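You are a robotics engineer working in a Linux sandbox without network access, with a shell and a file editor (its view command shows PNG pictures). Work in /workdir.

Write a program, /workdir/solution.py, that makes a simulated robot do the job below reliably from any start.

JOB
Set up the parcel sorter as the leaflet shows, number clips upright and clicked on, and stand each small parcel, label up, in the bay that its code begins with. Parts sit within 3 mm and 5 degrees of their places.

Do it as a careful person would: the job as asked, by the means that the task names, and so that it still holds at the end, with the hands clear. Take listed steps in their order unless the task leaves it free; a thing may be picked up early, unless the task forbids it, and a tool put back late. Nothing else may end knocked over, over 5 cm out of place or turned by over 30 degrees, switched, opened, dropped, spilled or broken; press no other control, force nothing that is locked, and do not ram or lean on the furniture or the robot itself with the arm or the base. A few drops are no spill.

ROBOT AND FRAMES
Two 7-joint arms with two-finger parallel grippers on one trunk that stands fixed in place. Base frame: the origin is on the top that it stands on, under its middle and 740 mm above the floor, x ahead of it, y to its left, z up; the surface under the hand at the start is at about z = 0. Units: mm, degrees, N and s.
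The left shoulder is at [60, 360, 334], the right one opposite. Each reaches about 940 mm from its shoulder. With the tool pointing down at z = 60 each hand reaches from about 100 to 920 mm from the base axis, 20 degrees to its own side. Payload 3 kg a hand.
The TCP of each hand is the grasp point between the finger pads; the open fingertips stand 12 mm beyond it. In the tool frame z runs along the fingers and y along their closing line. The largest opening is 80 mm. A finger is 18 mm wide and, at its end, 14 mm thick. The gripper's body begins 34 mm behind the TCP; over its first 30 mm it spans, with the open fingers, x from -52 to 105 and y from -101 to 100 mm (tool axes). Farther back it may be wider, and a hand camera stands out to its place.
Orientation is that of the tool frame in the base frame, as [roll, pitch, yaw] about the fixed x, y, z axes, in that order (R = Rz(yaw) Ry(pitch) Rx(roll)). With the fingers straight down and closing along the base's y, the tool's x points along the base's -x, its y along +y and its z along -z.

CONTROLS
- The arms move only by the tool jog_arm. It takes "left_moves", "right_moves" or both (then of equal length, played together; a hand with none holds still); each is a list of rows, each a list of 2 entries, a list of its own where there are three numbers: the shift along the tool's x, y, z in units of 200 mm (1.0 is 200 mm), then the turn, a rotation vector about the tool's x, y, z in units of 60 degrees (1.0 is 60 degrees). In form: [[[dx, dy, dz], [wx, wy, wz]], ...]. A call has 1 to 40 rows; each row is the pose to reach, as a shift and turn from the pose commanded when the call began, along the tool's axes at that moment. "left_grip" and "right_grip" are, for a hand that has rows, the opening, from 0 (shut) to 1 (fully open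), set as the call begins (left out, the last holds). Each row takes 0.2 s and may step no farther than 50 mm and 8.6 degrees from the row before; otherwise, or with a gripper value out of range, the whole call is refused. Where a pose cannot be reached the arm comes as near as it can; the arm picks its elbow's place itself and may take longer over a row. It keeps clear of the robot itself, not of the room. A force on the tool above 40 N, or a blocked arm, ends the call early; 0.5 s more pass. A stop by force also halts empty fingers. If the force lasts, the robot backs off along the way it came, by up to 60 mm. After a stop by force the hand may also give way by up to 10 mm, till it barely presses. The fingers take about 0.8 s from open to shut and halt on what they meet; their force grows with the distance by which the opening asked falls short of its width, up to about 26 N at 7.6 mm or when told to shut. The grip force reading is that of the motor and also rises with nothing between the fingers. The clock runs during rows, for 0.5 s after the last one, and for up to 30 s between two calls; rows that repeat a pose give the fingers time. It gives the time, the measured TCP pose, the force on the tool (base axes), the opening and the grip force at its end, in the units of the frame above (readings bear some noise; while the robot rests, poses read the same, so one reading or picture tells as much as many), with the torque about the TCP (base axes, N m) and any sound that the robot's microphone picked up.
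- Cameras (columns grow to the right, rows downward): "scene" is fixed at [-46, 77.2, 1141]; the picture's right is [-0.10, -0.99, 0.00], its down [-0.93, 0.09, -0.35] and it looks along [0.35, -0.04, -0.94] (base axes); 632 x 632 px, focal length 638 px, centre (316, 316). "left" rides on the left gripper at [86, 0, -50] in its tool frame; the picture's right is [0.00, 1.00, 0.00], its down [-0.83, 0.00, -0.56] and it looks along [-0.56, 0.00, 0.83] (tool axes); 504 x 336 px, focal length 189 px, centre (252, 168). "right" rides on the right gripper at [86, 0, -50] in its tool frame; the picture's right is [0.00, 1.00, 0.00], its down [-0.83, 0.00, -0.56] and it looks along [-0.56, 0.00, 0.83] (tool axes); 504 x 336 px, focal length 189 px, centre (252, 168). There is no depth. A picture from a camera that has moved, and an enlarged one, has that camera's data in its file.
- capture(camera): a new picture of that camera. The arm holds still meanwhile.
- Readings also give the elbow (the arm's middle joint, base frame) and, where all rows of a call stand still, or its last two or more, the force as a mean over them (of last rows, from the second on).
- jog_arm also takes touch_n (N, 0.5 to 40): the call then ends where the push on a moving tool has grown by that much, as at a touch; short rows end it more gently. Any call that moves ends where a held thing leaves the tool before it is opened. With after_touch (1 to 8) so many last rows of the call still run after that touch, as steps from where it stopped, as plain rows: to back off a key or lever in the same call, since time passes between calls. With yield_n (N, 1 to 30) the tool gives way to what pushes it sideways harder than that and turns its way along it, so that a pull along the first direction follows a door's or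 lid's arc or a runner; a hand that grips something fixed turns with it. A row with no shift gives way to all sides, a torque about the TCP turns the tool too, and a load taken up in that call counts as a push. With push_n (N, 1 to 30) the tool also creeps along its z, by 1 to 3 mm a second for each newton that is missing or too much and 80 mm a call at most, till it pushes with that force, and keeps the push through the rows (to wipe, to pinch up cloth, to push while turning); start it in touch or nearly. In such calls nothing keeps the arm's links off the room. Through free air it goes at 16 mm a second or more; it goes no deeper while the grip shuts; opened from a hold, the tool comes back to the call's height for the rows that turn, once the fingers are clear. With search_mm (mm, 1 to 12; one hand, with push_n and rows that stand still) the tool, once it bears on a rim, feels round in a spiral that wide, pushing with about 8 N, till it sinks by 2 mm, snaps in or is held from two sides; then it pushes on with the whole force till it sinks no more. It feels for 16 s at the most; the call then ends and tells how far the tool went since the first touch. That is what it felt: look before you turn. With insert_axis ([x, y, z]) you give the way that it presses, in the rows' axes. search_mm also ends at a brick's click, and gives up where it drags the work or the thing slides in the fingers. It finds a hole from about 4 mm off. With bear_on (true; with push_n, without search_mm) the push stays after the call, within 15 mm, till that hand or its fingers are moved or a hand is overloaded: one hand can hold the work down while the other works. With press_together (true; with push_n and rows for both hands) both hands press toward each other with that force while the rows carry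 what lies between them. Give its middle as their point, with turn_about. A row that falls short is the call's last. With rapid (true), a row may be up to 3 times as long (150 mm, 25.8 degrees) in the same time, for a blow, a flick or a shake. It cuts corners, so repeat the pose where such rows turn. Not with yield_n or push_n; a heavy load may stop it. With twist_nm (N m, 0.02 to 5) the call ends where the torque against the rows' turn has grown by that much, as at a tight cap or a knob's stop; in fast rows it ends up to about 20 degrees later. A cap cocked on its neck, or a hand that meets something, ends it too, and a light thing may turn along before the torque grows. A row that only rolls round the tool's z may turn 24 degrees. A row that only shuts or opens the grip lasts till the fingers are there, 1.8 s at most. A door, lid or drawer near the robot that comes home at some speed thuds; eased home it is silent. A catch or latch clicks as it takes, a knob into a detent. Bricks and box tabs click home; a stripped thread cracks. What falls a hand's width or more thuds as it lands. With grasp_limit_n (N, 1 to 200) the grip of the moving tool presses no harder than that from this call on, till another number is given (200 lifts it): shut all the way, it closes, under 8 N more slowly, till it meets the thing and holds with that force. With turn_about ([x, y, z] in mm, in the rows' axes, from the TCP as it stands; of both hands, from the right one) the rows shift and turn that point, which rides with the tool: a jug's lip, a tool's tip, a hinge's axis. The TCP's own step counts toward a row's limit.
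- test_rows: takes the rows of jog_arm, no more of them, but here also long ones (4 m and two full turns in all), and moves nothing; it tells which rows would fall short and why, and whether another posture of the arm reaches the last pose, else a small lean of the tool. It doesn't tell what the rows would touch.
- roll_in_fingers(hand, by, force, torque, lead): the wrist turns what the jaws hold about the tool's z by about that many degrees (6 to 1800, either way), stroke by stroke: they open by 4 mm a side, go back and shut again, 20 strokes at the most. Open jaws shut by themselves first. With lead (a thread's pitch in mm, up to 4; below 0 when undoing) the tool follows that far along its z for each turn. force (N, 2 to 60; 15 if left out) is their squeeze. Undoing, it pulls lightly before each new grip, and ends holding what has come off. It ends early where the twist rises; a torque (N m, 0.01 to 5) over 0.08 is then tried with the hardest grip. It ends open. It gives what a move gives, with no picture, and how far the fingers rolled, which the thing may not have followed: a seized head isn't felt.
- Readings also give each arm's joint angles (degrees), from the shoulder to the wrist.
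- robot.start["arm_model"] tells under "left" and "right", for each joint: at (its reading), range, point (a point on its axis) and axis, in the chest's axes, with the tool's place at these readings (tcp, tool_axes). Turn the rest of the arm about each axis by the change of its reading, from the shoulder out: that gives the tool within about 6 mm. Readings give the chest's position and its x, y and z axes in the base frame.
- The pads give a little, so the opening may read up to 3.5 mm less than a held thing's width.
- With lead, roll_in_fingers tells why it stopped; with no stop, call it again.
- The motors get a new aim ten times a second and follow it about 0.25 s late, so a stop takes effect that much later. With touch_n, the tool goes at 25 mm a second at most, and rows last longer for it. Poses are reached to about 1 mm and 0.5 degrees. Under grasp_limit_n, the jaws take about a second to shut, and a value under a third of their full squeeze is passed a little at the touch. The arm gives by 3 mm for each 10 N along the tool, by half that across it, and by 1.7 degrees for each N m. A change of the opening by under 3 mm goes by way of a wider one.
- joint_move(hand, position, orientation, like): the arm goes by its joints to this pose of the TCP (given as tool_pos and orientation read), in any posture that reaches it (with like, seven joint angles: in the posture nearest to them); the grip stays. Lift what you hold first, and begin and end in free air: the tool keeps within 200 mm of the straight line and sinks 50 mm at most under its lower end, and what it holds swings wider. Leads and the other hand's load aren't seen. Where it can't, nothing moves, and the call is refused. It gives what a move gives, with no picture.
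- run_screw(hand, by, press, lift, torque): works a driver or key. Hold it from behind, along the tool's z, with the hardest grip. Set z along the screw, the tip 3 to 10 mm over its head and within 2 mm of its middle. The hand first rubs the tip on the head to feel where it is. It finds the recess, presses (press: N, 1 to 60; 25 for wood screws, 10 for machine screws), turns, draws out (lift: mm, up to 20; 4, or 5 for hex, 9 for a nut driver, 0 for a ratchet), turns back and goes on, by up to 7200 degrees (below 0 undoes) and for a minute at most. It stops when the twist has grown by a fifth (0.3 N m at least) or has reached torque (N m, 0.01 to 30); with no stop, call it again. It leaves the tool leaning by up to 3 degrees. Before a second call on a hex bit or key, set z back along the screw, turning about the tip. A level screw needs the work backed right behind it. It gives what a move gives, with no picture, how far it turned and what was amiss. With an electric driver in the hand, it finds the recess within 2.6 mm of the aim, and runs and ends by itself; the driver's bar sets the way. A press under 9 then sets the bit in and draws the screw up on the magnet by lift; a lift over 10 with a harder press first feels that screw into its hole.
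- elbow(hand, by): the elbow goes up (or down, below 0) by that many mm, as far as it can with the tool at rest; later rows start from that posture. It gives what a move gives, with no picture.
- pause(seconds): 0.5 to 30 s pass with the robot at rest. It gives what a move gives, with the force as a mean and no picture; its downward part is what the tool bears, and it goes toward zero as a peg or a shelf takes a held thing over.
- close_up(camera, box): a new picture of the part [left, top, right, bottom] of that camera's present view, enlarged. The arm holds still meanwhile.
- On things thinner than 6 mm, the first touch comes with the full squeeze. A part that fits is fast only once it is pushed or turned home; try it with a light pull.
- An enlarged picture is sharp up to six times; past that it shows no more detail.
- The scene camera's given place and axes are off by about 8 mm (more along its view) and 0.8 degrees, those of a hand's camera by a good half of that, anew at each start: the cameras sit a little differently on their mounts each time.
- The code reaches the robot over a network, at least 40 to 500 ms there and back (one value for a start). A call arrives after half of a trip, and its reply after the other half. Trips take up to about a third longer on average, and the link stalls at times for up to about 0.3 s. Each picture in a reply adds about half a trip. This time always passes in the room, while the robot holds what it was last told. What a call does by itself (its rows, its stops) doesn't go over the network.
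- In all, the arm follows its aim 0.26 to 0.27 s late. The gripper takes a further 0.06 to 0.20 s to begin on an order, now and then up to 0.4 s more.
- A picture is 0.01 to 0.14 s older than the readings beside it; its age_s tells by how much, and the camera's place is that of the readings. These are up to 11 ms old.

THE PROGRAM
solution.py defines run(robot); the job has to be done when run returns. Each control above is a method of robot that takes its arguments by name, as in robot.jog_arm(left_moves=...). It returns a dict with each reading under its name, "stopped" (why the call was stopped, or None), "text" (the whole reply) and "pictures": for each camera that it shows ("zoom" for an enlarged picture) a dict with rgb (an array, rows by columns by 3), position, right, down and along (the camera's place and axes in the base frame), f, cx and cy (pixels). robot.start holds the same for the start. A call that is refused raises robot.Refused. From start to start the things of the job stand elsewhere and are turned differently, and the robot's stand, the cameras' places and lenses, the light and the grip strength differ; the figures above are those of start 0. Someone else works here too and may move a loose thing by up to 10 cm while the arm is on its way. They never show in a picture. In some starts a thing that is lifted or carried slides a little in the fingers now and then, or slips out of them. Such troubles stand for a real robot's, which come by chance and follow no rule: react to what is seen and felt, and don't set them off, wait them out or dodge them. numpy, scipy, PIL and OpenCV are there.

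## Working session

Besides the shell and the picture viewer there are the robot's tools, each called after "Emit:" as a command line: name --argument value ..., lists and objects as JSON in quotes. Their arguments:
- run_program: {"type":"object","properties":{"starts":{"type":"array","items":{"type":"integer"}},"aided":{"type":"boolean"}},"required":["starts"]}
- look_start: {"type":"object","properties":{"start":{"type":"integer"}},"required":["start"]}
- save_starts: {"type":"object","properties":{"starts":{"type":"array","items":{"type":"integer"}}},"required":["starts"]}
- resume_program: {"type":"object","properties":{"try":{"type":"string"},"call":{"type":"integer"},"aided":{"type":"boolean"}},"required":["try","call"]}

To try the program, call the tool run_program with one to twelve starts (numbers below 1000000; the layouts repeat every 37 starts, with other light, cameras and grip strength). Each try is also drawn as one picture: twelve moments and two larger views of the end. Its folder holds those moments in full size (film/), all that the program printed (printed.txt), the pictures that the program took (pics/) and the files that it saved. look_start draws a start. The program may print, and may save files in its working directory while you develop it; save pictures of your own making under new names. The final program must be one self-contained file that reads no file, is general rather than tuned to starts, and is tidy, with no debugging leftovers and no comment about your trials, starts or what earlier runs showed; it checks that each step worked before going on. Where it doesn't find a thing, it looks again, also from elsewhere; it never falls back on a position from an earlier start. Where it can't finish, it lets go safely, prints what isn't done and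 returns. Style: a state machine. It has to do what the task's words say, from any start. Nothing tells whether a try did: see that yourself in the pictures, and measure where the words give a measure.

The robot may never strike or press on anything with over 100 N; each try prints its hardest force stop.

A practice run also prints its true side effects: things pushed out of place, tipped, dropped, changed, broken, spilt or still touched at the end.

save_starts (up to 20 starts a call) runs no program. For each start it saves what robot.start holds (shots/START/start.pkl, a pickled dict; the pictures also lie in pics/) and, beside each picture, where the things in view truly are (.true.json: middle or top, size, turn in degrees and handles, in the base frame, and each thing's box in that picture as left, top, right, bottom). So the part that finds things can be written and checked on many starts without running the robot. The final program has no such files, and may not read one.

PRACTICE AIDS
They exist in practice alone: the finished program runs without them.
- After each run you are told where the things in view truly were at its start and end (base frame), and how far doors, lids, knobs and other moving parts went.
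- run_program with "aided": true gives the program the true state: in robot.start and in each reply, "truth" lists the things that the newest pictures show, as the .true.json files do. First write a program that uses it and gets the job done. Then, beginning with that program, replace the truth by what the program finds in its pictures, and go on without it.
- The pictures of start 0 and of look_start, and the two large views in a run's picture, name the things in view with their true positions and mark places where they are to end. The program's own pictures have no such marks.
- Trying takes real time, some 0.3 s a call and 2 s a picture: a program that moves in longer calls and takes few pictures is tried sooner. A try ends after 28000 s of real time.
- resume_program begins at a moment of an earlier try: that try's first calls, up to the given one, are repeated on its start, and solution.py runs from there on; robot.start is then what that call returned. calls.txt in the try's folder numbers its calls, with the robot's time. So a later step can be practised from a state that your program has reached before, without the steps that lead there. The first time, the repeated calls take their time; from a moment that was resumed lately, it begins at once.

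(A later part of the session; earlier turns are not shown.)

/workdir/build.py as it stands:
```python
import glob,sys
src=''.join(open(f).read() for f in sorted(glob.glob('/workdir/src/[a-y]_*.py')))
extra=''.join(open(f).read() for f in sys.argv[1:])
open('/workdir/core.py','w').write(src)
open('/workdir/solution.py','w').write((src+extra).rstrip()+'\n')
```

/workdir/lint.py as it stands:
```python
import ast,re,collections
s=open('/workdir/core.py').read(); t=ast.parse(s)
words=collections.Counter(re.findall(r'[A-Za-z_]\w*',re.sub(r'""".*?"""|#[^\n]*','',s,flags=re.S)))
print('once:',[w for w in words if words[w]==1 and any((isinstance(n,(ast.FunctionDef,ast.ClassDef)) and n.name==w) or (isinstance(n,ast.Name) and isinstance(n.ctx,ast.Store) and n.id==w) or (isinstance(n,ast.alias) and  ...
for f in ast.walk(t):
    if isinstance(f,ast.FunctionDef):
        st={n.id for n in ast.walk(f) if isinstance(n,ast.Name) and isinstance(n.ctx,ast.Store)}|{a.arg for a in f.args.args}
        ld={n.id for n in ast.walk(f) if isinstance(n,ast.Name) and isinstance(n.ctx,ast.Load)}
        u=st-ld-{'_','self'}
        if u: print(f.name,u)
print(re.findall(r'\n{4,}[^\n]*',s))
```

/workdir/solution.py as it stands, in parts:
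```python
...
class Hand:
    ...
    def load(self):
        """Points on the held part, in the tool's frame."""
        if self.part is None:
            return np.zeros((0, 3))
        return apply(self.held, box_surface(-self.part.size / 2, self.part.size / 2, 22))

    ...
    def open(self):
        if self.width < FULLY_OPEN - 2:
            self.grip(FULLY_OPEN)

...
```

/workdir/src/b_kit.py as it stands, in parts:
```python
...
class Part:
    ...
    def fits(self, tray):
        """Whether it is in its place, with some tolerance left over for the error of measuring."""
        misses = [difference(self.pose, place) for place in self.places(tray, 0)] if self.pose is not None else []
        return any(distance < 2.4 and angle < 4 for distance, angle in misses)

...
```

```bash
cd /workdir && sed -i 's/distance < 2.4 and angle < 4/distance < 2.2 and angle < 4/' src/b_kit.py && python build.py && python lint.py && grep -n -B12 -A3 "does not reach parcel 5" runs/054_start256/trace.txt | cut -c1-200 | head -50; grep -n -B6 -A6 "no clear way" runs/054_start257/trace.txt | cut -c1-200
```

```text
once: ['numpy', '__str__']
[]
739-  #607 pic100 close_up
740-confirm left parcel 5 -> True cpu0.0
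741-plan parcel 5 -> T(parcel 5 left grasp P[ 6.  0. 19.][180. -25.   0.] cost 15.0 pick 7.1 open 69 put 0.4 open 59 goal P[ 420. -200.   29.][  0.   0. 180.]) cpu5.2
742-WINDING 4 [  21.   35.   56.  129. -115.    8.   62.] [ 22.  30.  60. 130.  -3.  42.  75.] cpu0.1
743-  #608 t1198 joint l [ 340.9 -288.8  183.3] w 79.7 F [ 0.4  0.2 -0.3] M [1 3 4]    [  22   42   44  105 -129   18   70]
744-  #609 t1200 joint l [ 431.1 -215.9  139.5] w 79.7 F [-0.2  0.5 -0.7] M [-4 -1 -1]    [  24   37   33  109 -132   24   66]
745-  #610 t1204 joint l [  70.9 -156.5  146.5] w 79.7 F [ 0.6 -0.6 -0.2] M [ 2 -1 -1]    [ 22  30  61 130  -3  42  75]
746-  #611 pic101 close_up
747-confirm left parcel 5 -> True cpu0.0
748-  #612 t1206 jog_a l [  70.7 -155.6  146.3] w 68.6 F [0.6 0.1 0.3] M [-1 -1  1] {'left_grip': 0.8625}   
749-  #613 t1210 jog_a l [  70.6 -155.1   99.1] w 68.6 F [-0.4 -0.2  0.1] M [3 1 0] {'touch_n': 5}   
750-  #614 t1211 jog_a l [  70.6 -155.    99.2] w 68.6 F [-0.8  0.1 -0.4] M [ 0  0 -2] {'touch_n': 5}   
751:take SETBACK the left arm does not reach parcel 5
752:PRINT Setback: the left arm does not reach parcel 5.
753-  #615 t1212 jog_a l [  70.6 -155.    99.2] w 68.6 F [0.1 0.4 0. ] M [-4  0 -1] {'left_grip': 0.8625}   
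754-  #616 t1215 jog_a l [  70.9 -154.6  186.6] w 68.6 F [ 0.8 -0.3  0. ] M [-2 -1  0]    
755-  #617 t1217 jog_a l [  70.9 -154.6  186.6] w 79.8 F [-0.2  0.2  0.6] M [0 0 0] {'left_grip': 1.0}   
--
765-measure  -> None cpu0.2
766-plan parcel 5 -> T(parcel 5 left grasp P[30.  0. 25.][180. -25.   0.] cost 17.4 pick 9.4 open 69 put 0.1 open 59 goal P[ 420. -200.   29.][  0.   0. 135.]) cpu4.6
767-  #625 t1240 joint l [469.2 288.8 437.5] w 79.8 F [-1.   0.5  0.2] M [ 1 -1  0]    [ 15 -24 -10 127  10  81  31]
768-  #626 t1244 joint l [212.9 625.7 491. ] w 79.8 F [ 0.1 -0.1 -0.9] M [-1 -5  3]    [-60 -45   0 135   0  90   0]
769-  #627 t1246 joint r [ 213.9 -626.1  490.6] w 79.8 F [-1.1 -0.4  0.3] M [ 4 -2 -4]    [-60 -45   0 135   0  90   0]
770-  #628 t1249 joint l [496.4 278.9 264.2] w 79.8 F [ 0.1  0.8 -0.3] M [-1 -1 -2]    [-20  -6  32 133  -4  66  41]
771-  #629 t1251 joint l [  46.1 -151.5  152.1] w 79.8 F [ 0.   0.4 -0.5] M [0 0 1]    [ 21  31  65 131  -6  42  80]
772-  #630 pic104 close_up
773-confirm left parcel 5 -> True cpu0.0
774-  #631 t1254 jog_a l [  46.6 -151.4  152. ] w 68.7 F [ 0.6 -0.2  0.1] M [ 1  2 -3] {'left_grip': 0.8625}   
775-  #632 t1258 jog_a l [  47.1 -151.7   96.6] w 68.7 F [-0.5 -0.3  0.1] M [-1 -1  1] {'touch_n': 5}   
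776-  #633 t1259 jog_a l [  47.1 -151.7   96.7] w 68.7 F [ 0.7 -0.3  0.5] M [-1  0  3] {'touch_n': 5}   
777:take SETBACK the left arm does not reach parcel 5
778:PRINT Setback: the left arm does not reach parcel 5.
779-  #634 t1260 jog_a l [  47.1 -151.7   96.7] w 68.7 F [ 0.6 -0.5 -0.1] M [ 2 -1 -4] {'left_grip': 0.8625}   
780-  #635 t1263 jog_a l [  46.7 -151.   193.7] w 68.7 F [ 0.1 -0.1 -0.7] M [-1 -3  2]    
781-  #636 t1265 jog_a l [  46.7 -151.   193.6] w 79.8 F [ 0.4 -1.3  0.2] M [ 1 -1  0] {'left_grip': 1.0}   
420-  #353 t580 joint r [ 167.8 -504.2   72.8] w 79.6 F [-0.3  0.7 -0.3] M [ 0 -1 -1]    [  -6    7  -60  166 -147  -12  -14]
421-  #354 joint_move REFUSED it found no way there; nothing moved right [  -6.    8.  -63.  168. -139.  -11.  -25.] [array([-60., -45.,   0., 135.,   0.,  90.,  -0.]), array([  -6.,    7.,  -60.,  16
422-  #355 t582 joint r [ 167.8 -504.2   71.6] w 79.6 F [0.2 0.1 0.1] M [ 1  2 -1]    [  -7    7  -60  167 -146  -11  -15]
423-  #356 joint_move REFUSED it found no way there; nothing moved right [  -6.    8.  -63.  168. -139.  -11.  -25.] [array([-60., -45.,   0., 135.,   0.,  90.,  -0.]), array([  -7.,    7.,  -60.,  16
424-  #357 t583 joint r [ 167.9 -504.2   70.8] w 79.6 F [ 0.4  0.1 -0.8] M [ 1  0 -3]    [  -8    8  -59  167 -146  -11  -17]
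425-  #358 joint_move REFUSED it found no way there; nothing moved right [  -6.    8.  -63.  168. -139.  -11.  -25.] [array([-60., -45.,   0., 135.,   0.,  90.,  -0.]), array([  -8.,    8.,  -59.,  16
426:take SETBACK there is no clear way for the right arm
427:PRINT Setback: there is no clear way for the right arm.
428-  #359 t584 jog_a r [ 168.  -504.2   70.9] w 79.6 F [0.4 0.2 1.1] M [0 0 0] {'right_grip': 0.9949999999999999}   
429-  #360 t585 jog_a r [ 168.1 -504.3   72.1] w 79.6 F [ 0.1 -0.1 -0.5] M [ 4 -1 -2]    
430-  #361 t588 joint r [ 202.4 -724.4  210. ] w 79.6 F [ 0.2 -0.4 -0.1] M [ 0 -1  1]    [-36 -21 -28 162 -78  39 -23]
431-  #362 t590 joint r [ 131.1 -572.6  340.4] w 79.6 F [-0.3  0.5 -0.3] M [-2  0 -2]    [-62 -50   1 158 -11  91 -30]
432-  #363 pic53 close_up
433-confirm right clip 4 -> True cpu0.0
```

Emit:
run_program --starts '[263,264,265,266,267,268,269,270,271,272,273,274]'

```text
start 263: the program ran to its end; ended at 1003 s after 722 calls; force stops 0; side effects: none; picture: runs/055_start263/film.png
truly, at the start (base frame, mm): short divider middle [296.0, 402.0, 22.0], turned 0.0 degrees; short divider middle [296.0, 364.0, 22.0], turned 0.0 degrees; short divider middle [296.0, 326.0, 22.0], turned 0.0 degrees; short divider middle [296.0, 288.0, 22.0], turned 0.0 degrees; long divider middle [466.0, 55.0, 22.0], turned -90.0 degrees; small parcel middle [526.0, -384.0, 31.0], turned 25.0 degrees; small parcel middle [311.0, -320.0, 36.0], turned -8.0 degrees; small parcel middle [175.0, -206.0, 28.0], turned 89.0 degrees; small parcel middle [521.0, -223.0, 34.0], turned 106.0 degrees; small parcel middle [423.0, -179.0, 29.0], turned 96.0 degrees; small parcel middle [370.0, -432.0, 38.0], turned 112.0 degrees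; number clip middle [434.0, 157.0, 10.0], turned 57.0 degrees; number clip middle [453.0, 353.0, 10.0], turned -153.0 degrees; number clip middle [465.0, 422.0, 10.0], turned 64.0 degrees; number clip middle [562.0, 335.0, 10.0], turned 158.0 degrees; number clip middle [128.0, 64.0, 10.0], turned -61.0 degrees
truly, at the end (base frame, mm): short divider middle [311.0, -102.0, 24.0], turned 0.0 degrees; short divider middle [311.0, 3.0, 24.0], turned 0.0 degrees; short divider middle [311.0, 108.0, 24.0], turned 0.0 degrees; short divider middle [311.0, 213.0, 24.0], turned 0.0 degrees; long divider middle [311.0, 56.0, 24.0], turned -90.0 degrees; small parcel middle [346.0, 160.0, 37.0], turned -90.0 degrees; small parcel middle [348.0, 56.0, 42.0], turned -90.0 degrees; small parcel middle [347.0, -50.0, 34.0], turned -90.0 degrees; small parcel middle [276.0, 160.0, 40.0], turned -90.0 degrees; small parcel middle [274.0, 54.0, 35.0], turned -90.0 degrees; small parcel middle [276.0, -51.0, 44.0], turned -90.0 degrees; number clip middle [388.0, 188.0, 52.0], turned -90.0 degrees; number clip middle [388.0, 83.0, 52.0], turned -90.0 degrees; number clip middle [388.0, -22.0, 52.0], turned -90.0 degrees; number clip middle [234.0, 188.0, 52.0], turned -90.0 degrees; number clip middle [234.0, 83.0, 52.0], turned -90.0 degrees
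Setback: parcel 5 slipped out of the fingers.

start 264: the program ran to its end; ended at 1409 s after 848 calls; force stops 0; side effects: none; picture: runs/055_start264/film.png
truly, at the start (base frame, mm): short divider middle [296.0, 2.0, 22.0], turned 0.0 degrees; short divider middle [296.0, -36.0, 22.0], turned 0.0 degrees; short divider middle [296.0, -74.0, 22.0], turned 0.0 degrees; short divider middle [296.0, -112.0, 22.0], turned 0.0 degrees; long divider middle [466.0, -345.0, 22.0], turned -90.0 degrees; small parcel middle [269.0, -853.0, 31.0], turned 87.0 degrees; small parcel middle [530.0, -702.0, 36.0], turned -16.0 degrees; small parcel middle [86.0, -563.0, 28.0], turned -141.0 degrees; small parcel middle [397.0, -683.0, 34.0], turned 18.0 degrees; small parcel middle [326.0, -575.0, 29.0], turned 41.0 degrees; small parcel middle [30.0, -705.0, 38.0], turned 145.0 degrees; number clip middle [584.0, -86.0, 10.0], turned -124.0 degrees; number clip middle [437.0, 152.0, 10.0], turned -10.0 degrees; number clip middle [421.0, -124.0, 10.0], turned -31.0 degrees; number clip middle [526.0, -103.0, 10.0], turned 70.0 degrees; number clip middle [427.0, -366.0, 10.0], turned 111.0 degrees
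truly, at the end (base frame, mm): short divider middle [311.0, -502.0, 24.0], turned 0.0 degrees; short divider middle [311.0, -397.0, 24.0], turned 0.0 degrees; short divider middle [312.0, -292.0, 24.0], turned 0.0 degrees; short divider middle [312.0, -187.0, 24.0], turned 0.0 degrees; long divider middle [312.0, -344.0, 24.0], turned -90.0 degrees; small parcel middle [347.0, -240.0, 37.0], turned -90.0 degrees; small parcel middle [348.0, -344.0, 42.0], turned -90.0 degrees; small parcel middle [347.0, -450.0, 34.0], turned -90.0 degrees; small parcel middle [275.0, -241.0, 40.0], turned -90.0 degrees; small parcel middle [275.0, -346.0, 35.0], turned -90.0 degrees; small parcel middle [276.0, -452.0, 44.0], turned -90.0 degrees; number clip middle [388.0, -212.0, 52.0], turned -90.0 degrees; number clip middle [388.0, -317.0, 52.0], turned -90.0 degrees; number clip middle [388.0, -422.0, 52.0], turned -90.0 degrees; number clip middle [234.0, -212.0, 52.0], turned -90.0 degrees; number clip middle [234.0, -317.0, 52.0], turned -90.0 degrees
Setback: clip 1 slipped out of the fingers.
Setback: parcel 1 slipped out of the fingers.
Setback: parcel 4 slipped out of the fingers.

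start 265: the program ran to its end; ended at 1328 s after 781 calls; force stops 0; side effects: none; picture: runs/055_start265/film.png
truly, at the start (base frame, mm): short divider middle [296.0, 402.0, 22.0], turned 0.0 degrees; short divider middle [296.0, 364.0, 22.0], turned 0.0 degrees; short divider middle [296.0, 326.0, 22.0], turned 0.0 degrees; short divider middle [296.0, 288.0, 22.0], turned 0.0 degrees; long divider middle [466.0, 55.0, 22.0], turned -90.0 degrees; small parcel middle [221.0, -458.0, 31.0], turned -137.0 degrees; small parcel middle [526.0, -373.0, 36.0], turned -19.0 degrees; small parcel middle [212.0, -238.0, 28.0], turned -51.0 degrees; small parcel middle [496.0, -235.0, 34.0], turned -40.0 degrees; small parcel middle [144.0, 23.0, 29.0], turned 169.0 degrees; small parcel middle [56.0, -172.0, 38.0], turned 121.0 degrees; number clip middle [100.0, 166.0, 10.0], turned -102.0 degrees; number clip middle [162.0, 116.0, 10.0], turned 51.0 degrees; number clip middle [414.0, 112.0, 10.0], turned 108.0 degrees; number clip middle [457.0, 269.0, 10.0], turned 176.0 degrees; number clip middle [490.0, 386.0, 10.0], turned -119.0 degrees
truly, at the end (base frame, mm): short divider middle [311.0, -102.0, 24.0], turned 0.0 degrees; short divider middle [311.0, 3.0, 24.0], turned 0.0 degrees; short divider middle [312.0, 108.0, 24.0], turned 0.0 degrees; short divider middle [312.0, 213.0, 24.0], turned 0.0 degrees; long divider middle [312.0, 56.0, 24.0], turned -90.0 degrees; small parcel middle [346.0, 160.0, 37.0], turned -90.0 degrees; small parcel middle [347.0, 55.0, 42.0], turned -90.0 degrees; small parcel middle [347.0, -50.0, 34.0], turned -90.0 degrees; small parcel middle [275.0, 160.0, 40.0], turned -90.0 degrees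; small parcel middle [275.0, 54.0, 35.0], turned -90.0 degrees; small parcel middle [276.0, -50.0, 44.0], turned -90.0 degrees; number clip middle [388.0, 188.0, 52.0], turned -90.0 degrees; number clip middle [388.0, 83.0, 52.0], turned -90.0 degrees; number clip middle [388.0, -22.0, 52.0], turned -90.0 degrees; number clip middle [234.0, 188.0, 52.0], turned -91.0 degrees; number clip middle [234.0, 83.0, 52.0], turned -90.0 degrees

start 266: the program ran to its end; ended at 1156 s after 806 calls; force stops 0; side effects: none; picture: runs/055_start266/film.png
truly, at the start (base frame, mm): short divider middle [296.0, 402.0, 22.0], turned 0.0 degrees; short divider middle [296.0, 364.0, 22.0], turned 0.0 degrees; short divider middle [296.0, 326.0, 22.0], turned 0.0 degrees; short divider middle [296.0, 288.0, 22.0], turned 0.0 degrees; long divider middle [466.0, 55.0, 22.0], turned -90.0 degrees; small parcel middle [559.0, -236.0, 31.0], turned -70.0 degrees; small parcel middle [420.0, -283.0, 36.0], turned -35.0 degrees; small parcel middle [190.0, -271.0, 28.0], turned 120.0 degrees; small parcel middle [500.0, -411.0, 34.0], turned -35.0 degrees; small parcel middle [449.0, -180.0, 29.0], turned 158.0 degrees; small parcel middle [303.0, -346.0, 38.0], turned -140.0 degrees; number clip middle [427.0, 263.0, 10.0], turned -35.0 degrees; number clip middle [187.0, 264.0, 10.0], turned 92.0 degrees; number clip middle [584.0, 366.0, 10.0], turned -25.0 degrees; number clip middle [422.0, 81.0, 10.0], turned 130.0 degrees; number clip middle [477.0, 338.0, 10.0], turned 56.0 degrees
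truly, at the end (base frame, mm): short divider middle [311.0, -102.0, 24.0], turned 0.0 degrees; short divider middle [311.0, 3.0, 24.0], turned 0.0 degrees; short divider middle [311.0, 108.0, 24.0], turned 0.0 degrees; short divider middle [311.0, 213.0, 24.0], turned 0.0 degrees; long divider middle [311.0, 55.0, 24.0], turned -90.0 degrees; small parcel middle [347.0, 160.0, 37.0], turned -90.0 degrees; small parcel middle [347.0, 55.0, 42.0], turned -90.0 degrees; small parcel middle [346.0, -51.0, 34.0], turned -90.0 degrees; small parcel middle [274.0, 159.0, 40.0], turned -90.0 degrees; small parcel middle [274.0, 55.0, 35.0], turned -90.0 degrees; small parcel middle [275.0, -51.0, 44.0], turned -90.0 degrees; number clip middle [388.0, 188.0, 52.0], turned -90.0 degrees; number clip middle [388.0, 83.0, 52.0], turned -90.0 degrees; number clip middle [388.0, -22.0, 52.0], turned -90.0 degrees; number clip middle [234.0, 188.0, 52.0], turned -90.0 degrees; number clip middle [234.0, 83.0, 52.0], turned -90.0 degrees
Setback: the fingers did not shut on clip 1.

start 267: the program ran to its end; ended at 990 s after 677 calls; force stops 0; side effects: none; picture: runs/055_start267/film.png
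truly, at the start (base frame, mm): short divider middle [296.0, 452.0, 22.0], turned 0.0 degrees; short divider middle [296.0, 414.0, 22.0], turned 0.0 degrees; short divider middle [296.0, 376.0, 22.0], turned 0.0 degrees; short divider middle [296.0, 338.0, 22.0], turned 0.0 degrees; long divider middle [466.0, 105.0, 22.0], turned -90.0 degrees; small parcel middle [386.0, -330.0, 31.0], turned 173.0 degrees; small parcel middle [484.0, -216.0, 36.0], turned 16.0 degrees; small parcel middle [151.0, -146.0, 28.0], turned 10.0 degrees; small parcel middle [266.0, -239.0, 34.0], turned 101.0 degrees; small parcel middle [378.0, -187.0, 29.0], turned -64.0 degrees; small parcel middle [203.0, -338.0, 38.0], turned 118.0 degrees; number clip middle [579.0, 414.0, 10.0], turned -62.0 degrees; number clip middle [437.0, 316.0, 10.0], turned -85.0 degrees; number clip middle [449.0, 372.0, 10.0], turned 112.0 degrees; number clip middle [99.0, 197.0, 10.0], turned -119.0 degrees; number clip middle [486.0, 444.0, 10.0], turned 50.0 degrees
truly, at the end (base frame, mm): short divider middle [312.0, -52.0, 24.0], turned 0.0 degrees; short divider middle [312.0, 53.0, 24.0], turned 0.0 degrees; short divider middle [312.0, 158.0, 24.0], turned 0.0 degrees; short divider middle [312.0, 263.0, 24.0], turned 0.0 degrees; long divider middle [312.0, 106.0, 24.0], turned -90.0 degrees; small parcel middle [347.0, 209.0, 37.0], turned -90.0 degrees; small parcel middle [348.0, 105.0, 42.0], turned -90.0 degrees; small parcel middle [346.0, 1.0, 34.0], turned -90.0 degrees; small parcel middle [276.0, 209.0, 40.0], turned -90.0 degrees; small parcel middle [275.0, 105.0, 35.0], turned -90.0 degrees; small parcel middle [276.0, -2.0, 44.0], turned -90.0 degrees; number clip middle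 [388.0, 238.0, 52.0], turned -90.0 degrees; number clip middle [388.0, 133.0, 52.0], turned -90.0 degrees; number clip middle [388.0, 28.0, 52.0], turned -90.0 degrees; number clip middle [234.0, 238.0, 52.0], turned -90.0 degrees; number clip middle [234.0, 133.0, 52.0], turned -90.0 degrees
Setback: the fingers did not shut on clip 2.

start 268: the program ran to its end; ended at 1030 s after 641 calls; force stops 0; side effects: none; picture: runs/055_start268/film.png
truly, at the start (base frame, mm): short divider middle [296.0, 502.0, 22.0], turned 0.0 degrees; short divider middle [296.0, 464.0, 22.0], turned 0.0 degrees; short divider middle [296.0, 426.0, 22.0], turned 0.0 degrees; short divider middle [296.0, 388.0, 22.0], turned 0.0 degrees; long divider middle [466.0, 155.0, 22.0], turned -90.0 degrees; small parcel middle [128.0, 76.0, 31.0], turned -104.0 degrees; small parcel middle [509.0, -140.0, 36.0], turned 82.0 degrees; small parcel middle [184.0, -57.0, 28.0], turned -48.0 degrees; small parcel middle [390.0, -96.0, 34.0], turned 152.0 degrees; small parcel middle [314.0, -237.0, 29.0], turned -141.0 degrees; small parcel middle [181.0, -264.0, 38.0], turned 114.0 degrees; number clip middle [428.0, 219.0, 10.0], turned 178.0 degrees; number clip middle [470.0, 597.0, 10.0], turned 110.0 degrees; number clip middle [141.0, 245.0, 10.0], turned -143.0 degrees; number clip middle [413.0, 436.0, 10.0], turned -161.0 degrees; number clip middle [536.0, 540.0, 10.0], turned -172.0 degrees
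truly, at the end (base frame, mm): short divider middle [311.0, -2.0, 24.0], turned 180.0 degrees; short divider middle [312.0, 103.0, 24.0], turned 0.0 degrees; short divider middle [312.0, 208.0, 24.0], turned 0.0 degrees; short divider middle [312.0, 313.0, 24.0], turned 0.0 degrees; long divider middle [312.0, 156.0, 24.0], turned -90.0 degrees; small parcel middle [347.0, 260.0, 37.0], turned -90.0 degrees; small parcel middle [347.0, 154.0, 42.0], turned -90.0 degrees; small parcel middle [347.0, 51.0, 34.0], turned -90.0 degrees; small parcel middle [275.0, 260.0, 40.0], turned -90.0 degrees; small parcel middle [274.0, 155.0, 35.0], turned -90.0 degrees; small parcel middle [276.0, 49.0, 44.0], turned -90.0 degrees; number clip middle [388.0, 288.0, 52.0], turned -90.0 degrees; number clip middle [388.0, 183.0, 52.0], turned -90.0 degrees; number clip middle [388.0, 78.0, 52.0], turned -90.0 degrees; number clip middle [234.0, 288.0, 52.0], turned -90.0 degrees; number clip middle [234.0, 183.0, 52.0], turned -90.0 degrees

start 269: the program ran to its end; ended at 1393 s after 839 calls; force stops 0; side effects: none; picture: runs/055_start269/film.png
truly, at the start (base frame, mm): short divider middle [296.0, 402.0, 22.0], turned 0.0 degrees; short divider middle [296.0, 364.0, 22.0], turned 0.0 degrees; short divider middle [296.0, 326.0, 22.0], turned 0.0 degrees; short divider middle [296.0, 288.0, 22.0], turned 0.0 degrees; long divider middle [466.0, 55.0, 22.0], turned -90.0 degrees; small parcel middle [610.0, -262.0, 31.0], turned -78.0 degrees; small parcel middle [522.0, -392.0, 36.0], turned 87.0 degrees; small parcel middle [279.0, -205.0, 28.0], turned -131.0 degrees; small parcel middle [421.0, -221.0, 34.0], turned 5.0 degrees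; small parcel middle [148.0, -183.0, 29.0], turned -33.0 degrees; small parcel middle [305.0, -328.0, 38.0], turned 136.0 degrees; number clip middle [447.0, 321.0, 10.0], turned 140.0 degrees; number clip middle [412.0, 263.0, 10.0], turned -174.0 degrees; number clip middle [483.0, 452.0, 10.0], turned 36.0 degrees; number clip middle [99.0, 192.0, 10.0], turned 113.0 degrees; number clip middle [430.0, 153.0, 10.0], turned -44.0 degrees
truly, at the end (base frame, mm): short divider middle [310.0, -103.0, 24.0], turned -180.0 degrees; short divider middle [310.0, 2.0, 24.0], turned 0.0 degrees; short divider middle [310.0, 107.0, 24.0], turned 0.0 degrees; short divider middle [310.0, 212.0, 24.0], turned 0.0 degrees; long divider middle [311.0, 55.0, 24.0], turned -90.0 degrees; small parcel middle [346.0, 161.0, 37.0], turned -90.0 degrees; small parcel middle [348.0, 55.0, 42.0], turned -90.0 degrees; small parcel middle [347.0, -51.0, 34.0], turned -90.0 degrees; small parcel middle [276.0, 160.0, 40.0], turned -90.0 degrees; small parcel middle [275.0, 55.0, 35.0], turned -90.0 degrees; small parcel middle [276.0, -51.0, 44.0], turned -90.0 degrees; number clip middle [388.0, 188.0, 52.0], turned -90.0 degrees; number clip middle [388.0, 83.0, 52.0], turned -90.0 degrees; number clip middle [388.0, -22.0, 52.0], turned -90.0 degrees; number clip middle [234.0, 188.0, 52.0], turned -90.0 degrees; number clip middle [234.0, 83.0, 52.0], turned -90.0 degrees
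Setback: clip 4 slipped out of the fingers.
Setback: clip 4 is not where it was.
Setback: the left arm does not reach parcel 5.
Setback: there is no clear way for the left arm.

start 270: the program ran to its end; ended at 1164 s after 741 calls; force stops 0; side effects: none; picture: runs/055_start270/film.png
truly, at the start (base frame, mm): short divider middle [296.0, 402.0, 22.0], turned 0.0 degrees; short divider middle [296.0, 364.0, 22.0], turned 0.0 degrees; short divider middle [296.0, 326.0, 22.0], turned 0.0 degrees; short divider middle [296.0, 288.0, 22.0], turned 0.0 degrees; long divider middle [466.0, 55.0, 22.0], turned -90.0 degrees; small parcel middle [254.0, -286.0, 31.0], turned 70.0 degrees; small parcel middle [349.0, -441.0, 36.0], turned 10.0 degrees; small parcel middle [286.0, -172.0, 28.0], turned 138.0 degrees; small parcel middle [451.0, -194.0, 34.0], turned -85.0 degrees; small parcel middle [415.0, -315.0, 29.0], turned 96.0 degrees; small parcel middle [215.0, -432.0, 38.0], turned -104.0 degrees; number clip middle [457.0, 394.0, 10.0], turned 104.0 degrees; number clip middle [429.0, 271.0, 10.0], turned -110.0 degrees; number clip middle [112.0, 106.0, 10.0], turned 148.0 degrees; number clip middle [534.0, 446.0, 10.0], turned -120.0 degrees; number clip middle [563.0, 295.0, 10.0], turned 119.0 degrees
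truly, at the end (base frame, mm): short divider middle [311.0, -102.0, 24.0], turned 0.0 degrees; short divider middle [311.0, 3.0, 24.0], turned 0.0 degrees; short divider middle [311.0, 108.0, 24.0], turned 0.0 degrees; short divider middle [311.0, 213.0, 24.0], turned 0.0 degrees; long divider middle [311.0, 56.0, 24.0], turned -90.0 degrees; small parcel middle [347.0, 159.0, 37.0], turned -90.0 degrees; small parcel middle [348.0, 55.0, 42.0], turned -90.0 degrees; small parcel middle [346.0, -50.0, 34.0], turned -90.0 degrees; small parcel middle [275.0, 159.0, 40.0], turned -90.0 degrees; small parcel middle [275.0, 55.0, 35.0], turned -90.0 degrees; small parcel middle [275.0, -51.0, 44.0], turned -90.0 degrees; number clip middle [388.0, 188.0, 52.0], turned -90.0 degrees; number clip middle [388.0, 83.0, 52.0], turned -90.0 degrees; number clip middle [388.0, -22.0, 52.0], turned -90.0 degrees; number clip middle [234.0, 188.0, 52.0], turned -90.0 degrees; number clip middle [234.0, 83.0, 52.0], turned -90.0 degrees

start 271: the program ran to its end; ended at 1384 s after 820 calls; force stops 0; side effects: none; picture: runs/055_start271/film.png
truly, at the start (base frame, mm): short divider middle [296.0, 452.0, 22.0], turned 0.0 degrees; short divider middle [296.0, 414.0, 22.0], turned 0.0 degrees; short divider middle [296.0, 376.0, 22.0], turned 0.0 degrees; short divider middle [296.0, 338.0, 22.0], turned 0.0 degrees; long divider middle [466.0, 105.0, 22.0], turned -90.0 degrees; small parcel middle [375.0, -145.0, 31.0], turned 165.0 degrees; small parcel middle [467.0, -263.0, 36.0], turned -117.0 degrees; small parcel middle [107.0, -131.0, 28.0], turned -164.0 degrees; small parcel middle [414.0, -431.0, 34.0], turned -57.0 degrees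; small parcel middle [265.0, -158.0, 29.0], turned 63.0 degrees; small parcel middle [207.0, -268.0, 38.0], turned 10.0 degrees; number clip middle [459.0, 317.0, 10.0], turned 154.0 degrees; number clip middle [497.0, 551.0, 10.0], turned -104.0 degrees; number clip middle [87.0, 201.0, 10.0], turned 24.0 degrees; number clip middle [172.0, 38.0, 10.0], turned -156.0 degrees; number clip middle [416.0, 236.0, 10.0], turned -119.0 degrees
truly, at the end (base frame, mm): short divider middle [310.0, -52.0, 24.0], turned 0.0 degrees; short divider middle [311.0, 53.0, 24.0], turned 0.0 degrees; short divider middle [311.0, 158.0, 24.0], turned 0.0 degrees; short divider middle [311.0, 263.0, 24.0], turned 0.0 degrees; long divider middle [311.0, 106.0, 24.0], turned -90.0 degrees; small parcel middle [346.0, 210.0, 37.0], turned -90.0 degrees; small parcel middle [347.0, 105.0, 42.0], turned -90.0 degrees; small parcel middle [346.0, 0.0, 34.0], turned -90.0 degrees; small parcel middle [275.0, 210.0, 40.0], turned -90.0 degrees; small parcel middle [274.0, 105.0, 35.0], turned -90.0 degrees; small parcel middle [275.0, -1.0, 44.0], turned -90.0 degrees; number clip middle [388.0, 238.0, 52.0], turned -91.0 degrees; number clip middle [388.0, 133.0, 52.0], turned -90.0 degrees; number clip middle [388.0, 28.0, 52.0], turned -90.0 degrees; number clip middle [234.0, 238.0, 52.0], turned -90.0 degrees; number clip middle [234.0, 133.0, 52.0], turned -90.0 degrees
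Setback: short divider 4 does not go into its place.
Setback: the fingers did not shut on parcel 4.

start 272: the program ran to its end; ended at 1198 s after 665 calls; force stops 0; side effects: none; picture: runs/055_start272/film.png
truly, at the start (base frame, mm): short divider middle [296.0, 202.0, 22.0], turned 0.0 degrees; short divider middle [296.0, 164.0, 22.0], turned 0.0 degrees; short divider middle [296.0, 126.0, 22.0], turned 0.0 degrees; short divider middle [296.0, 88.0, 22.0], turned 0.0 degrees; long divider middle [466.0, -145.0, 22.0], turned -90.0 degrees; small parcel middle [305.0, -584.0, 31.0], turned 117.0 degrees; small parcel middle [430.0, -392.0, 36.0], turned 105.0 degrees; small parcel middle [156.0, -564.0, 28.0], turned -83.0 degrees; small parcel middle [245.0, -418.0, 34.0], turned -97.0 degrees; small parcel middle [410.0, -572.0, 29.0], turned -117.0 degrees; small parcel middle [536.0, -440.0, 38.0], turned -4.0 degrees; number clip middle [476.0, 64.0, 10.0], turned -169.0 degrees; number clip middle [416.0, 142.0, 10.0], turned 104.0 degrees; number clip middle [415.0, -154.0, 10.0], turned 27.0 degrees; number clip middle [462.0, 171.0, 10.0], turned 125.0 degrees; sorter leaflet middle [611.0, -102.0, 133.0], turned -89.0 degrees
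truly, at the end (base frame, mm): short divider middle [312.0, -303.0, 24.0], turned 0.0 degrees; short divider middle [311.0, -198.0, 24.0], turned 0.0 degrees; short divider middle [311.0, -93.0, 24.0], turned 0.0 degrees; short divider middle [311.0, 12.0, 24.0], turned 0.0 degrees; long divider middle [311.0, -146.0, 24.0], turned -90.0 degrees; small parcel middle [346.0, -41.0, 37.0], turned -90.0 degrees; small parcel middle [348.0, -145.0, 42.0], turned -90.0 degrees; small parcel middle [347.0, -250.0, 34.0], turned -90.0 degrees; small parcel middle [275.0, -39.0, 40.0], turned -90.0 degrees; small parcel middle [275.0, -146.0, 35.0], turned -90.0 degrees; small parcel middle [276.0, -251.0, 44.0], turned -90.0 degrees; number clip middle [388.0, -12.0, 52.0], turned -90.0 degrees; number clip middle [388.0, -117.0, 52.0], turned -90.0 degrees; number clip middle [388.0, -222.0, 52.0], turned -90.0 degrees; number clip middle [234.0, -12.0, 52.0], turned -90.0 degrees; number clip middle [234.0, -117.0, 52.0], turned -90.0 degrees
Setback: short divider 1 slipped out of the fingers.

start 273: the program ran to its end; ended at 1501 s after 986 calls; force stops 0; side effects: none; picture: runs/055_start273/film.png
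truly, at the start (base frame, mm): short divider middle [296.0, 452.0, 22.0], turned 0.0 degrees; short divider middle [296.0, 414.0, 22.0], turned 0.0 degrees; short divider middle [296.0, 376.0, 22.0], turned 0.0 degrees; short divider middle [296.0, 338.0, 22.0], turned 0.0 degrees; long divider middle [466.0, 105.0, 22.0], turned -90.0 degrees; small parcel middle [210.0, -389.0, 31.0], turned -145.0 degrees; small parcel middle [507.0, -329.0, 36.0], turned -93.0 degrees; small parcel middle [143.0, 29.0, 28.0], turned 29.0 degrees; small parcel middle [510.0, -187.0, 34.0], turned 163.0 degrees; small parcel middle [365.0, -194.0, 29.0], turned 93.0 degrees; small parcel middle [97.0, -235.0, 38.0], turned 153.0 degrees; number clip middle [586.0, 423.0, 10.0], turned 82.0 degrees; number clip middle [520.0, 357.0, 10.0], turned -155.0 degrees; number clip middle [76.0, 156.0, 10.0], turned -97.0 degrees; number clip middle [458.0, 491.0, 10.0], turned 148.0 degrees; number clip middle [414.0, 319.0, 10.0], turned 99.0 degrees
truly, at the end (base frame, mm): short divider middle [310.0, -53.0, 24.0], turned 0.0 degrees; short divider middle [311.0, 52.0, 24.0], turned 0.0 degrees; short divider middle [311.0, 157.0, 24.0], turned 0.0 degrees; short divider middle [311.0, 262.0, 24.0], turned 0.0 degrees; long divider middle [311.0, 105.0, 24.0], turned -90.0 degrees; small parcel middle [346.0, 211.0, 37.0], turned -90.0 degrees; small parcel middle [348.0, 106.0, 42.0], turned -90.0 degrees; small parcel middle [347.0, -1.0, 34.0], turned -90.0 degrees; small parcel middle [274.0, 211.0, 40.0], turned -90.0 degrees; small parcel middle [274.0, 105.0, 35.0], turned -90.0 degrees; small parcel middle [275.0, 0.0, 44.0], turned -90.0 degrees; number clip middle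 [388.0, 238.0, 52.0], turned -90.0 degrees; number clip middle [388.0, 133.0, 52.0], turned -90.0 degrees; number clip middle [388.0, 28.0, 52.0], turned -90.0 degrees; number clip middle [234.0, 238.0, 52.0], turned -90.0 degrees; number clip middle [234.0, 133.0, 52.0], turned -90.0 degrees
Setback: clip 4 slipped out of the fingers.
Setback: parcel 3 does not go into its place.
Setback: parcel 5 slipped out of the fingers.
Setback: parcel 6 slipped out of the fingers.

start 274: the program ran to its end; ended at 1020 s after 663 calls; force stops 0; side effects: none; picture: runs/055_start274/film.png
truly, at the start (base frame, mm): short divider middle [296.0, 302.0, 22.0], turned 0.0 degrees; short divider middle [296.0, 264.0, 22.0], turned 0.0 degrees; short divider middle [296.0, 226.0, 22.0], turned 0.0 degrees; short divider middle [296.0, 188.0, 22.0], turned 0.0 degrees; long divider middle [466.0, -45.0, 22.0], turned -90.0 degrees; small parcel middle [237.0, -497.0, 31.0], turned 78.0 degrees; small parcel middle [416.0, -412.0, 36.0], turned 3.0 degrees; small parcel middle [230.0, -303.0, 28.0], turned 62.0 degrees; small parcel middle [578.0, -264.0, 34.0], turned 45.0 degrees; small parcel middle [356.0, -298.0, 29.0], turned -74.0 degrees; number clip middle [404.0, 212.0, 10.0], turned 178.0 degrees; number clip middle [379.0, 149.0, 10.0], turned 171.0 degrees; number clip middle [416.0, 361.0, 10.0], turned 106.0 degrees; number clip middle [587.0, 323.0, 10.0], turned -56.0 degrees; number clip middle [496.0, 343.0, 10.0], turned 87.0 degrees; steel roller middle [371.0, 420.0, 24.0], turned 0.0 degrees
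truly, at the end (base frame, mm): short divider middle [310.0, -203.0, 24.0], turned 0.0 degrees; short divider middle [311.0, -98.0, 24.0], turned 0.0 degrees; short divider middle [311.0, 7.0, 24.0], turned 0.0 degrees; short divider middle [311.0, 112.0, 24.0], turned 0.0 degrees; long divider middle [311.0, -45.0, 24.0], turned -90.0 degrees; small parcel middle [346.0, 59.0, 37.0], turned -90.0 degrees; small parcel middle [347.0, -44.0, 42.0], turned -90.0 degrees; small parcel middle [346.0, -150.0, 34.0], turned -90.0 degrees; small parcel middle [275.0, 60.0, 40.0], turned -90.0 degrees; small parcel middle [275.0, -45.0, 35.0], turned -90.0 degrees; small parcel middle [275.0, -150.0, 44.0], turned -91.0 degrees; number clip middle [388.0, 88.0, 52.0], turned -90.0 degrees; number clip middle [388.0, -17.0, 52.0], turned -90.0 degrees; number clip middle [388.0, -122.0, 52.0], turned -91.0 degrees; number clip middle [234.0, 88.0, 52.0], turned -90.0 degrees; number clip middle [234.0, -122.0, 52.0], turned -90.0 degrees
Setback: the hand met something on its way to parcel 1.
```

```bash
cd /workdir && cp solution.py good_055.py && cat > ends.py <<'E'
import sys,glob,json,cv2,numpy as np
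tiles=[]
for d in sorted(glob.glob('runs/%s_*'%sys.argv[1])):
    f=sorted(glob.glob(d+'/film/*.png'))[-1]; im=cv2.imread(f); c=json.load(open(d+'/pics/000_scene.json'))
    n=int(d.split('start')[1]); L=n%37
    Y={155:(3,9,17,34,36),105:(1,8,12,14),55:(0,4,6,7,10,11,19,23,26,29,30),5:(16,),-45:(2,15,24,27,31),-145:(13,28),-195:(22,),-245:(18,20),-345:(5,25,32),-445:(21,33,35)}
    y=[k for k,v in Y.items() if L in v][0]; p=np.array([311-50*(L in(22,26,30)),y,50.])-c['position']
    u,v=[int(c['f']*p@c[k]/(p@c['along'])+316) for k in('right','down')]
    im=cv2.copyMakeBorder(im,200,200,200,200,0)[v+200-70:v+200+70,u+200-130:u+200+130]
    im=cv2.resize(im,None,fx=2,fy=2,interpolation=cv2.INTER_CUBIC); im=cv2.convertScaleAbs(im,alpha=1.3); cv2.putText(im,str(n),(4,20),0,.7,(0,255,255),2); tiles.append(im)
while len(tiles)%3: tiles.append(0*tiles[0])
cv2.imwrite('v/ends.png',np.vstack([np.hstack(tiles[i:i+3]) for i in range(0,len(tiles),3)]))
E
python ends.py 055
```

```text
(no output)
```

View /workdir/v/ends.png

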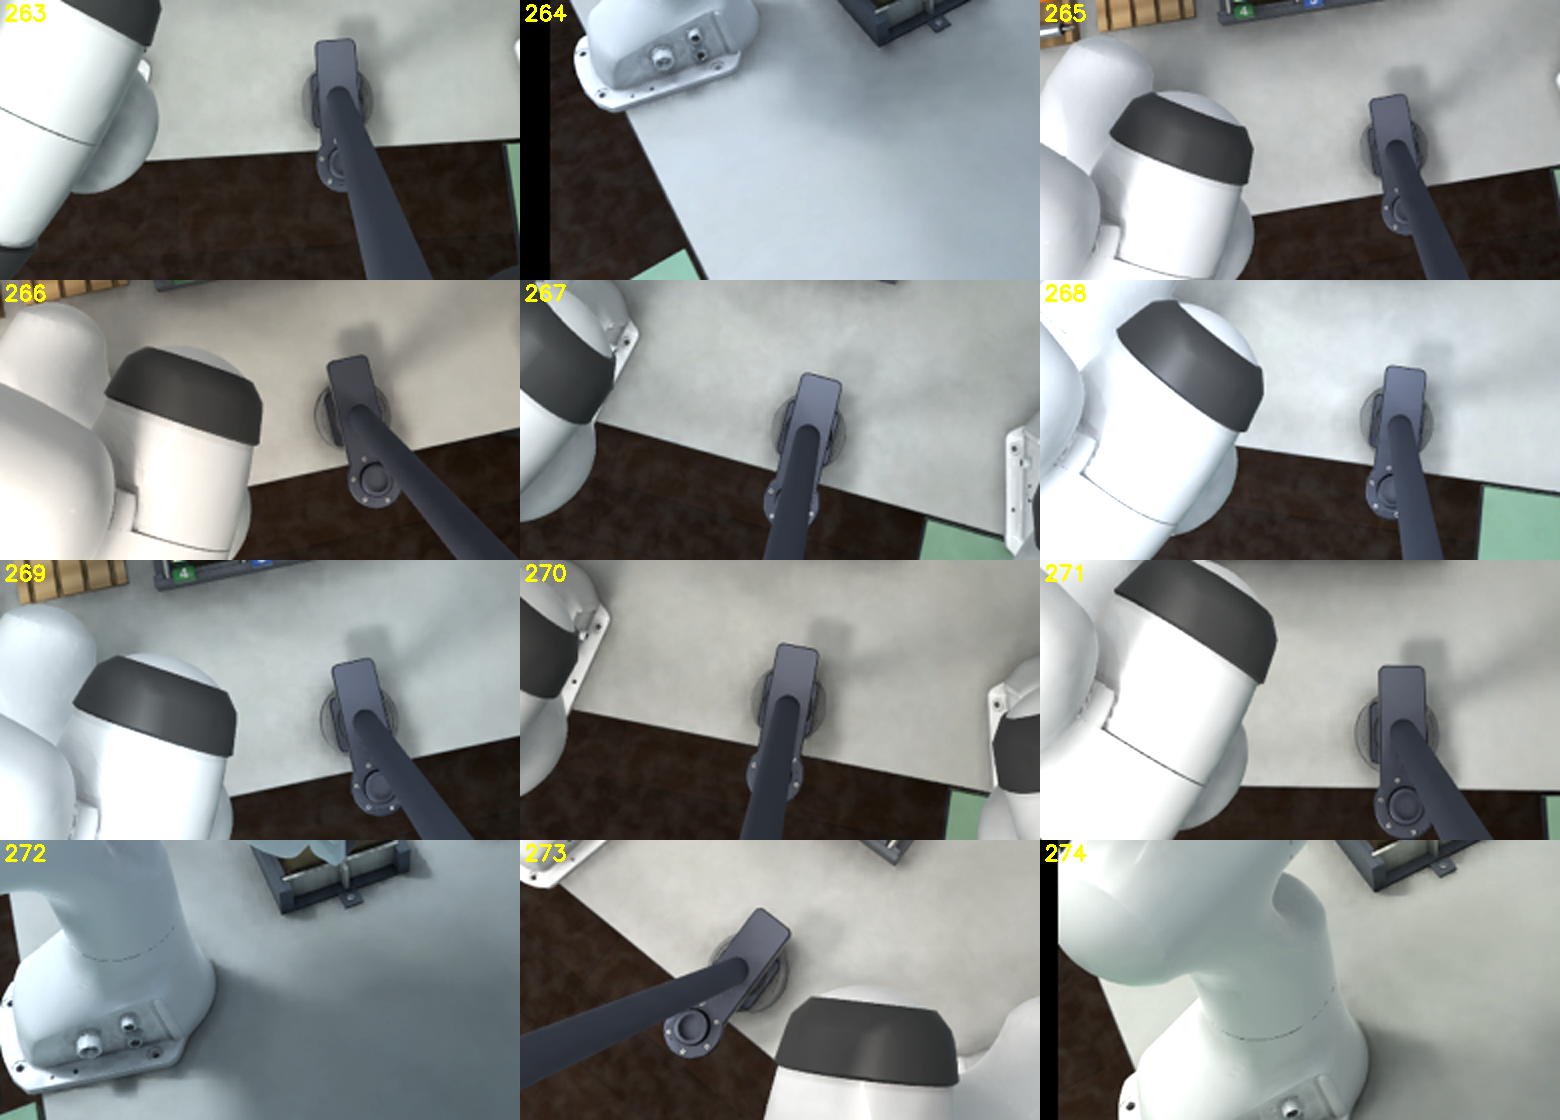

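```bash
cd /workdir && cat > ends.py <<'E'
import sys,glob,json,cv2,numpy as np
tiles=[]
for d in sorted(glob.glob('runs/%s_*'%sys.argv[1])):
    f=sorted(glob.glob(d+'/film/*.png'))[-1]; im=cv2.imread(f); big=cv2.imread(d+'/film.png')[600:1000,120:520].astype(int)
    m=(big[...,0]>170)&(big[...,2]>170)&(big[...,1]<70); ys,xs=np.nonzero(m); s=im.shape[0]/400
    u,v=int(np.median(xs)*s),int(np.median(ys)*s)
    im=cv2.copyMakeBorder(im,200,200,200,200,0)[v+200-85:v+200+85,u+200-125:u+200+125]
    im=cv2.resize(im,None,fx=1.5,fy=1.5,interpolation=cv2.INTER_CUBIC); im=cv2.convertScaleAbs(im,alpha=1.3); cv2.putText(im,d.split('start')[1],(4,20),0,.7,(0,255,255),2); tiles.append(im)
while len(tiles)%4: tiles.append(0*tiles[0])
cv2.imwrite('v/ends.png',np.vstack([np.hstack(tiles[i:i+4]) for i in range(0,len(tiles),4)]))
E
python ends.py 055
```

```text
(no output)
```

View /workdir/v/ends.png

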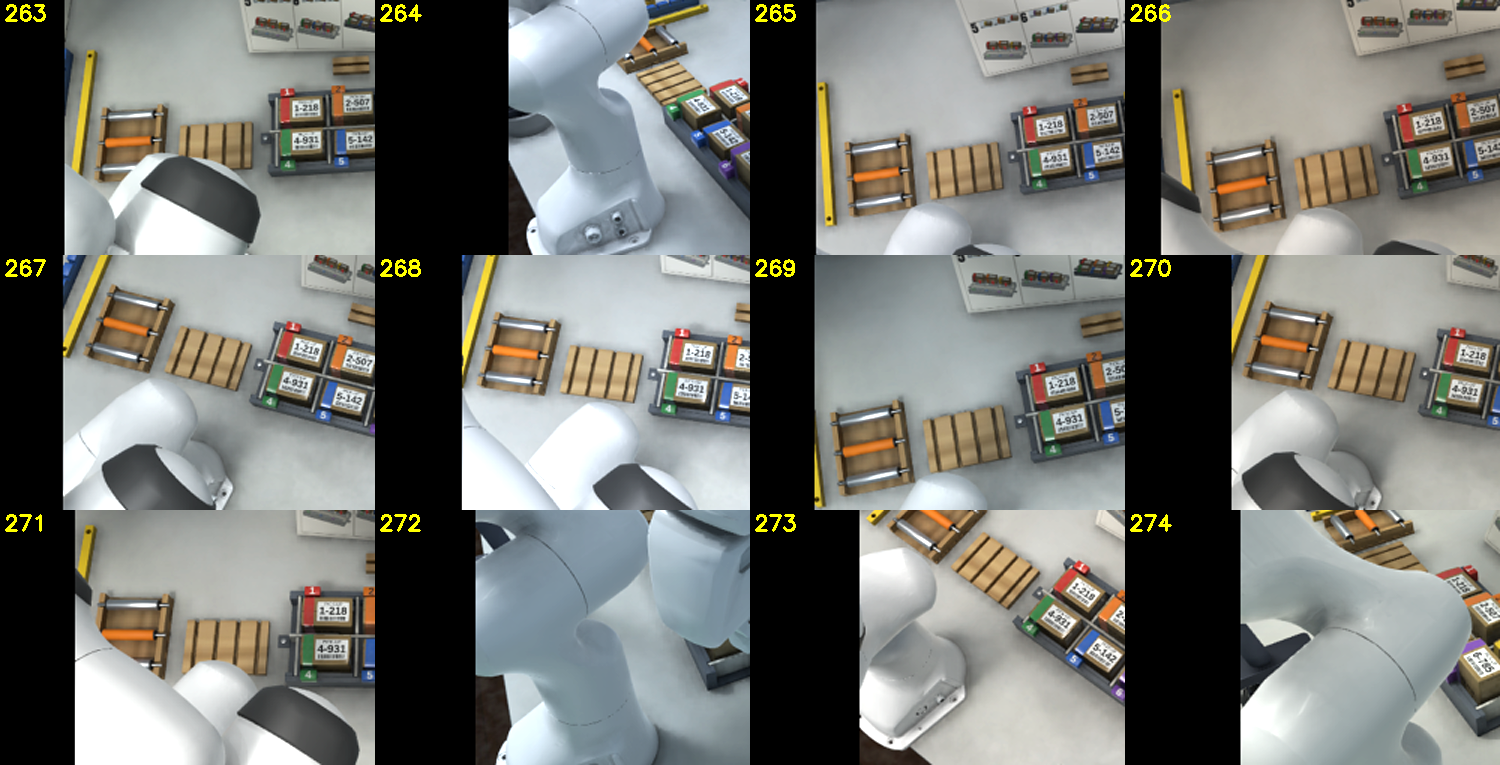

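```bash
cd /workdir && cat > ends.py <<'E'
import sys,glob,json,cv2,numpy as np
rows=[]
for d in sorted(glob.glob('runs/%s_*'%sys.argv[1])):
    fs=sorted(glob.glob(d+'/pics/*_zoom.png'),key=lambda f:int(f.split('/')[-1].split('_')[0]))
    print(d,len(fs),fs[-1].split('/')[-1])
    t=[cv2.resize(cv2.imread(f),(112,80),interpolation=cv2.INTER_AREA) for f in fs[-12:]]
    r=np.hstack(t); cv2.putText(r,d.split('start')[1],(2,14),0,.5,(0,255,255),2); rows.append(r)
cv2.imwrite('v/ends.png',np.vstack(rows))
E
python ends.py 055
```

```text
runs/055_start263 105 777_zoom.png
runs/055_start264 150 910_zoom.png
runs/055_start265 131 841_zoom.png
runs/055_start266 121 862_zoom.png
runs/055_start267 114 732_zoom.png
runs/055_start268 105 698_zoom.png
runs/055_start269 130 900_zoom.png
runs/055_start270 113 797_zoom.png
runs/055_start271 122 881_zoom.png
runs/055_start272 114 722_zoom.png
runs/055_start273 187 1047_zoom.png
runs/055_start274 112 718_zoom.png
```

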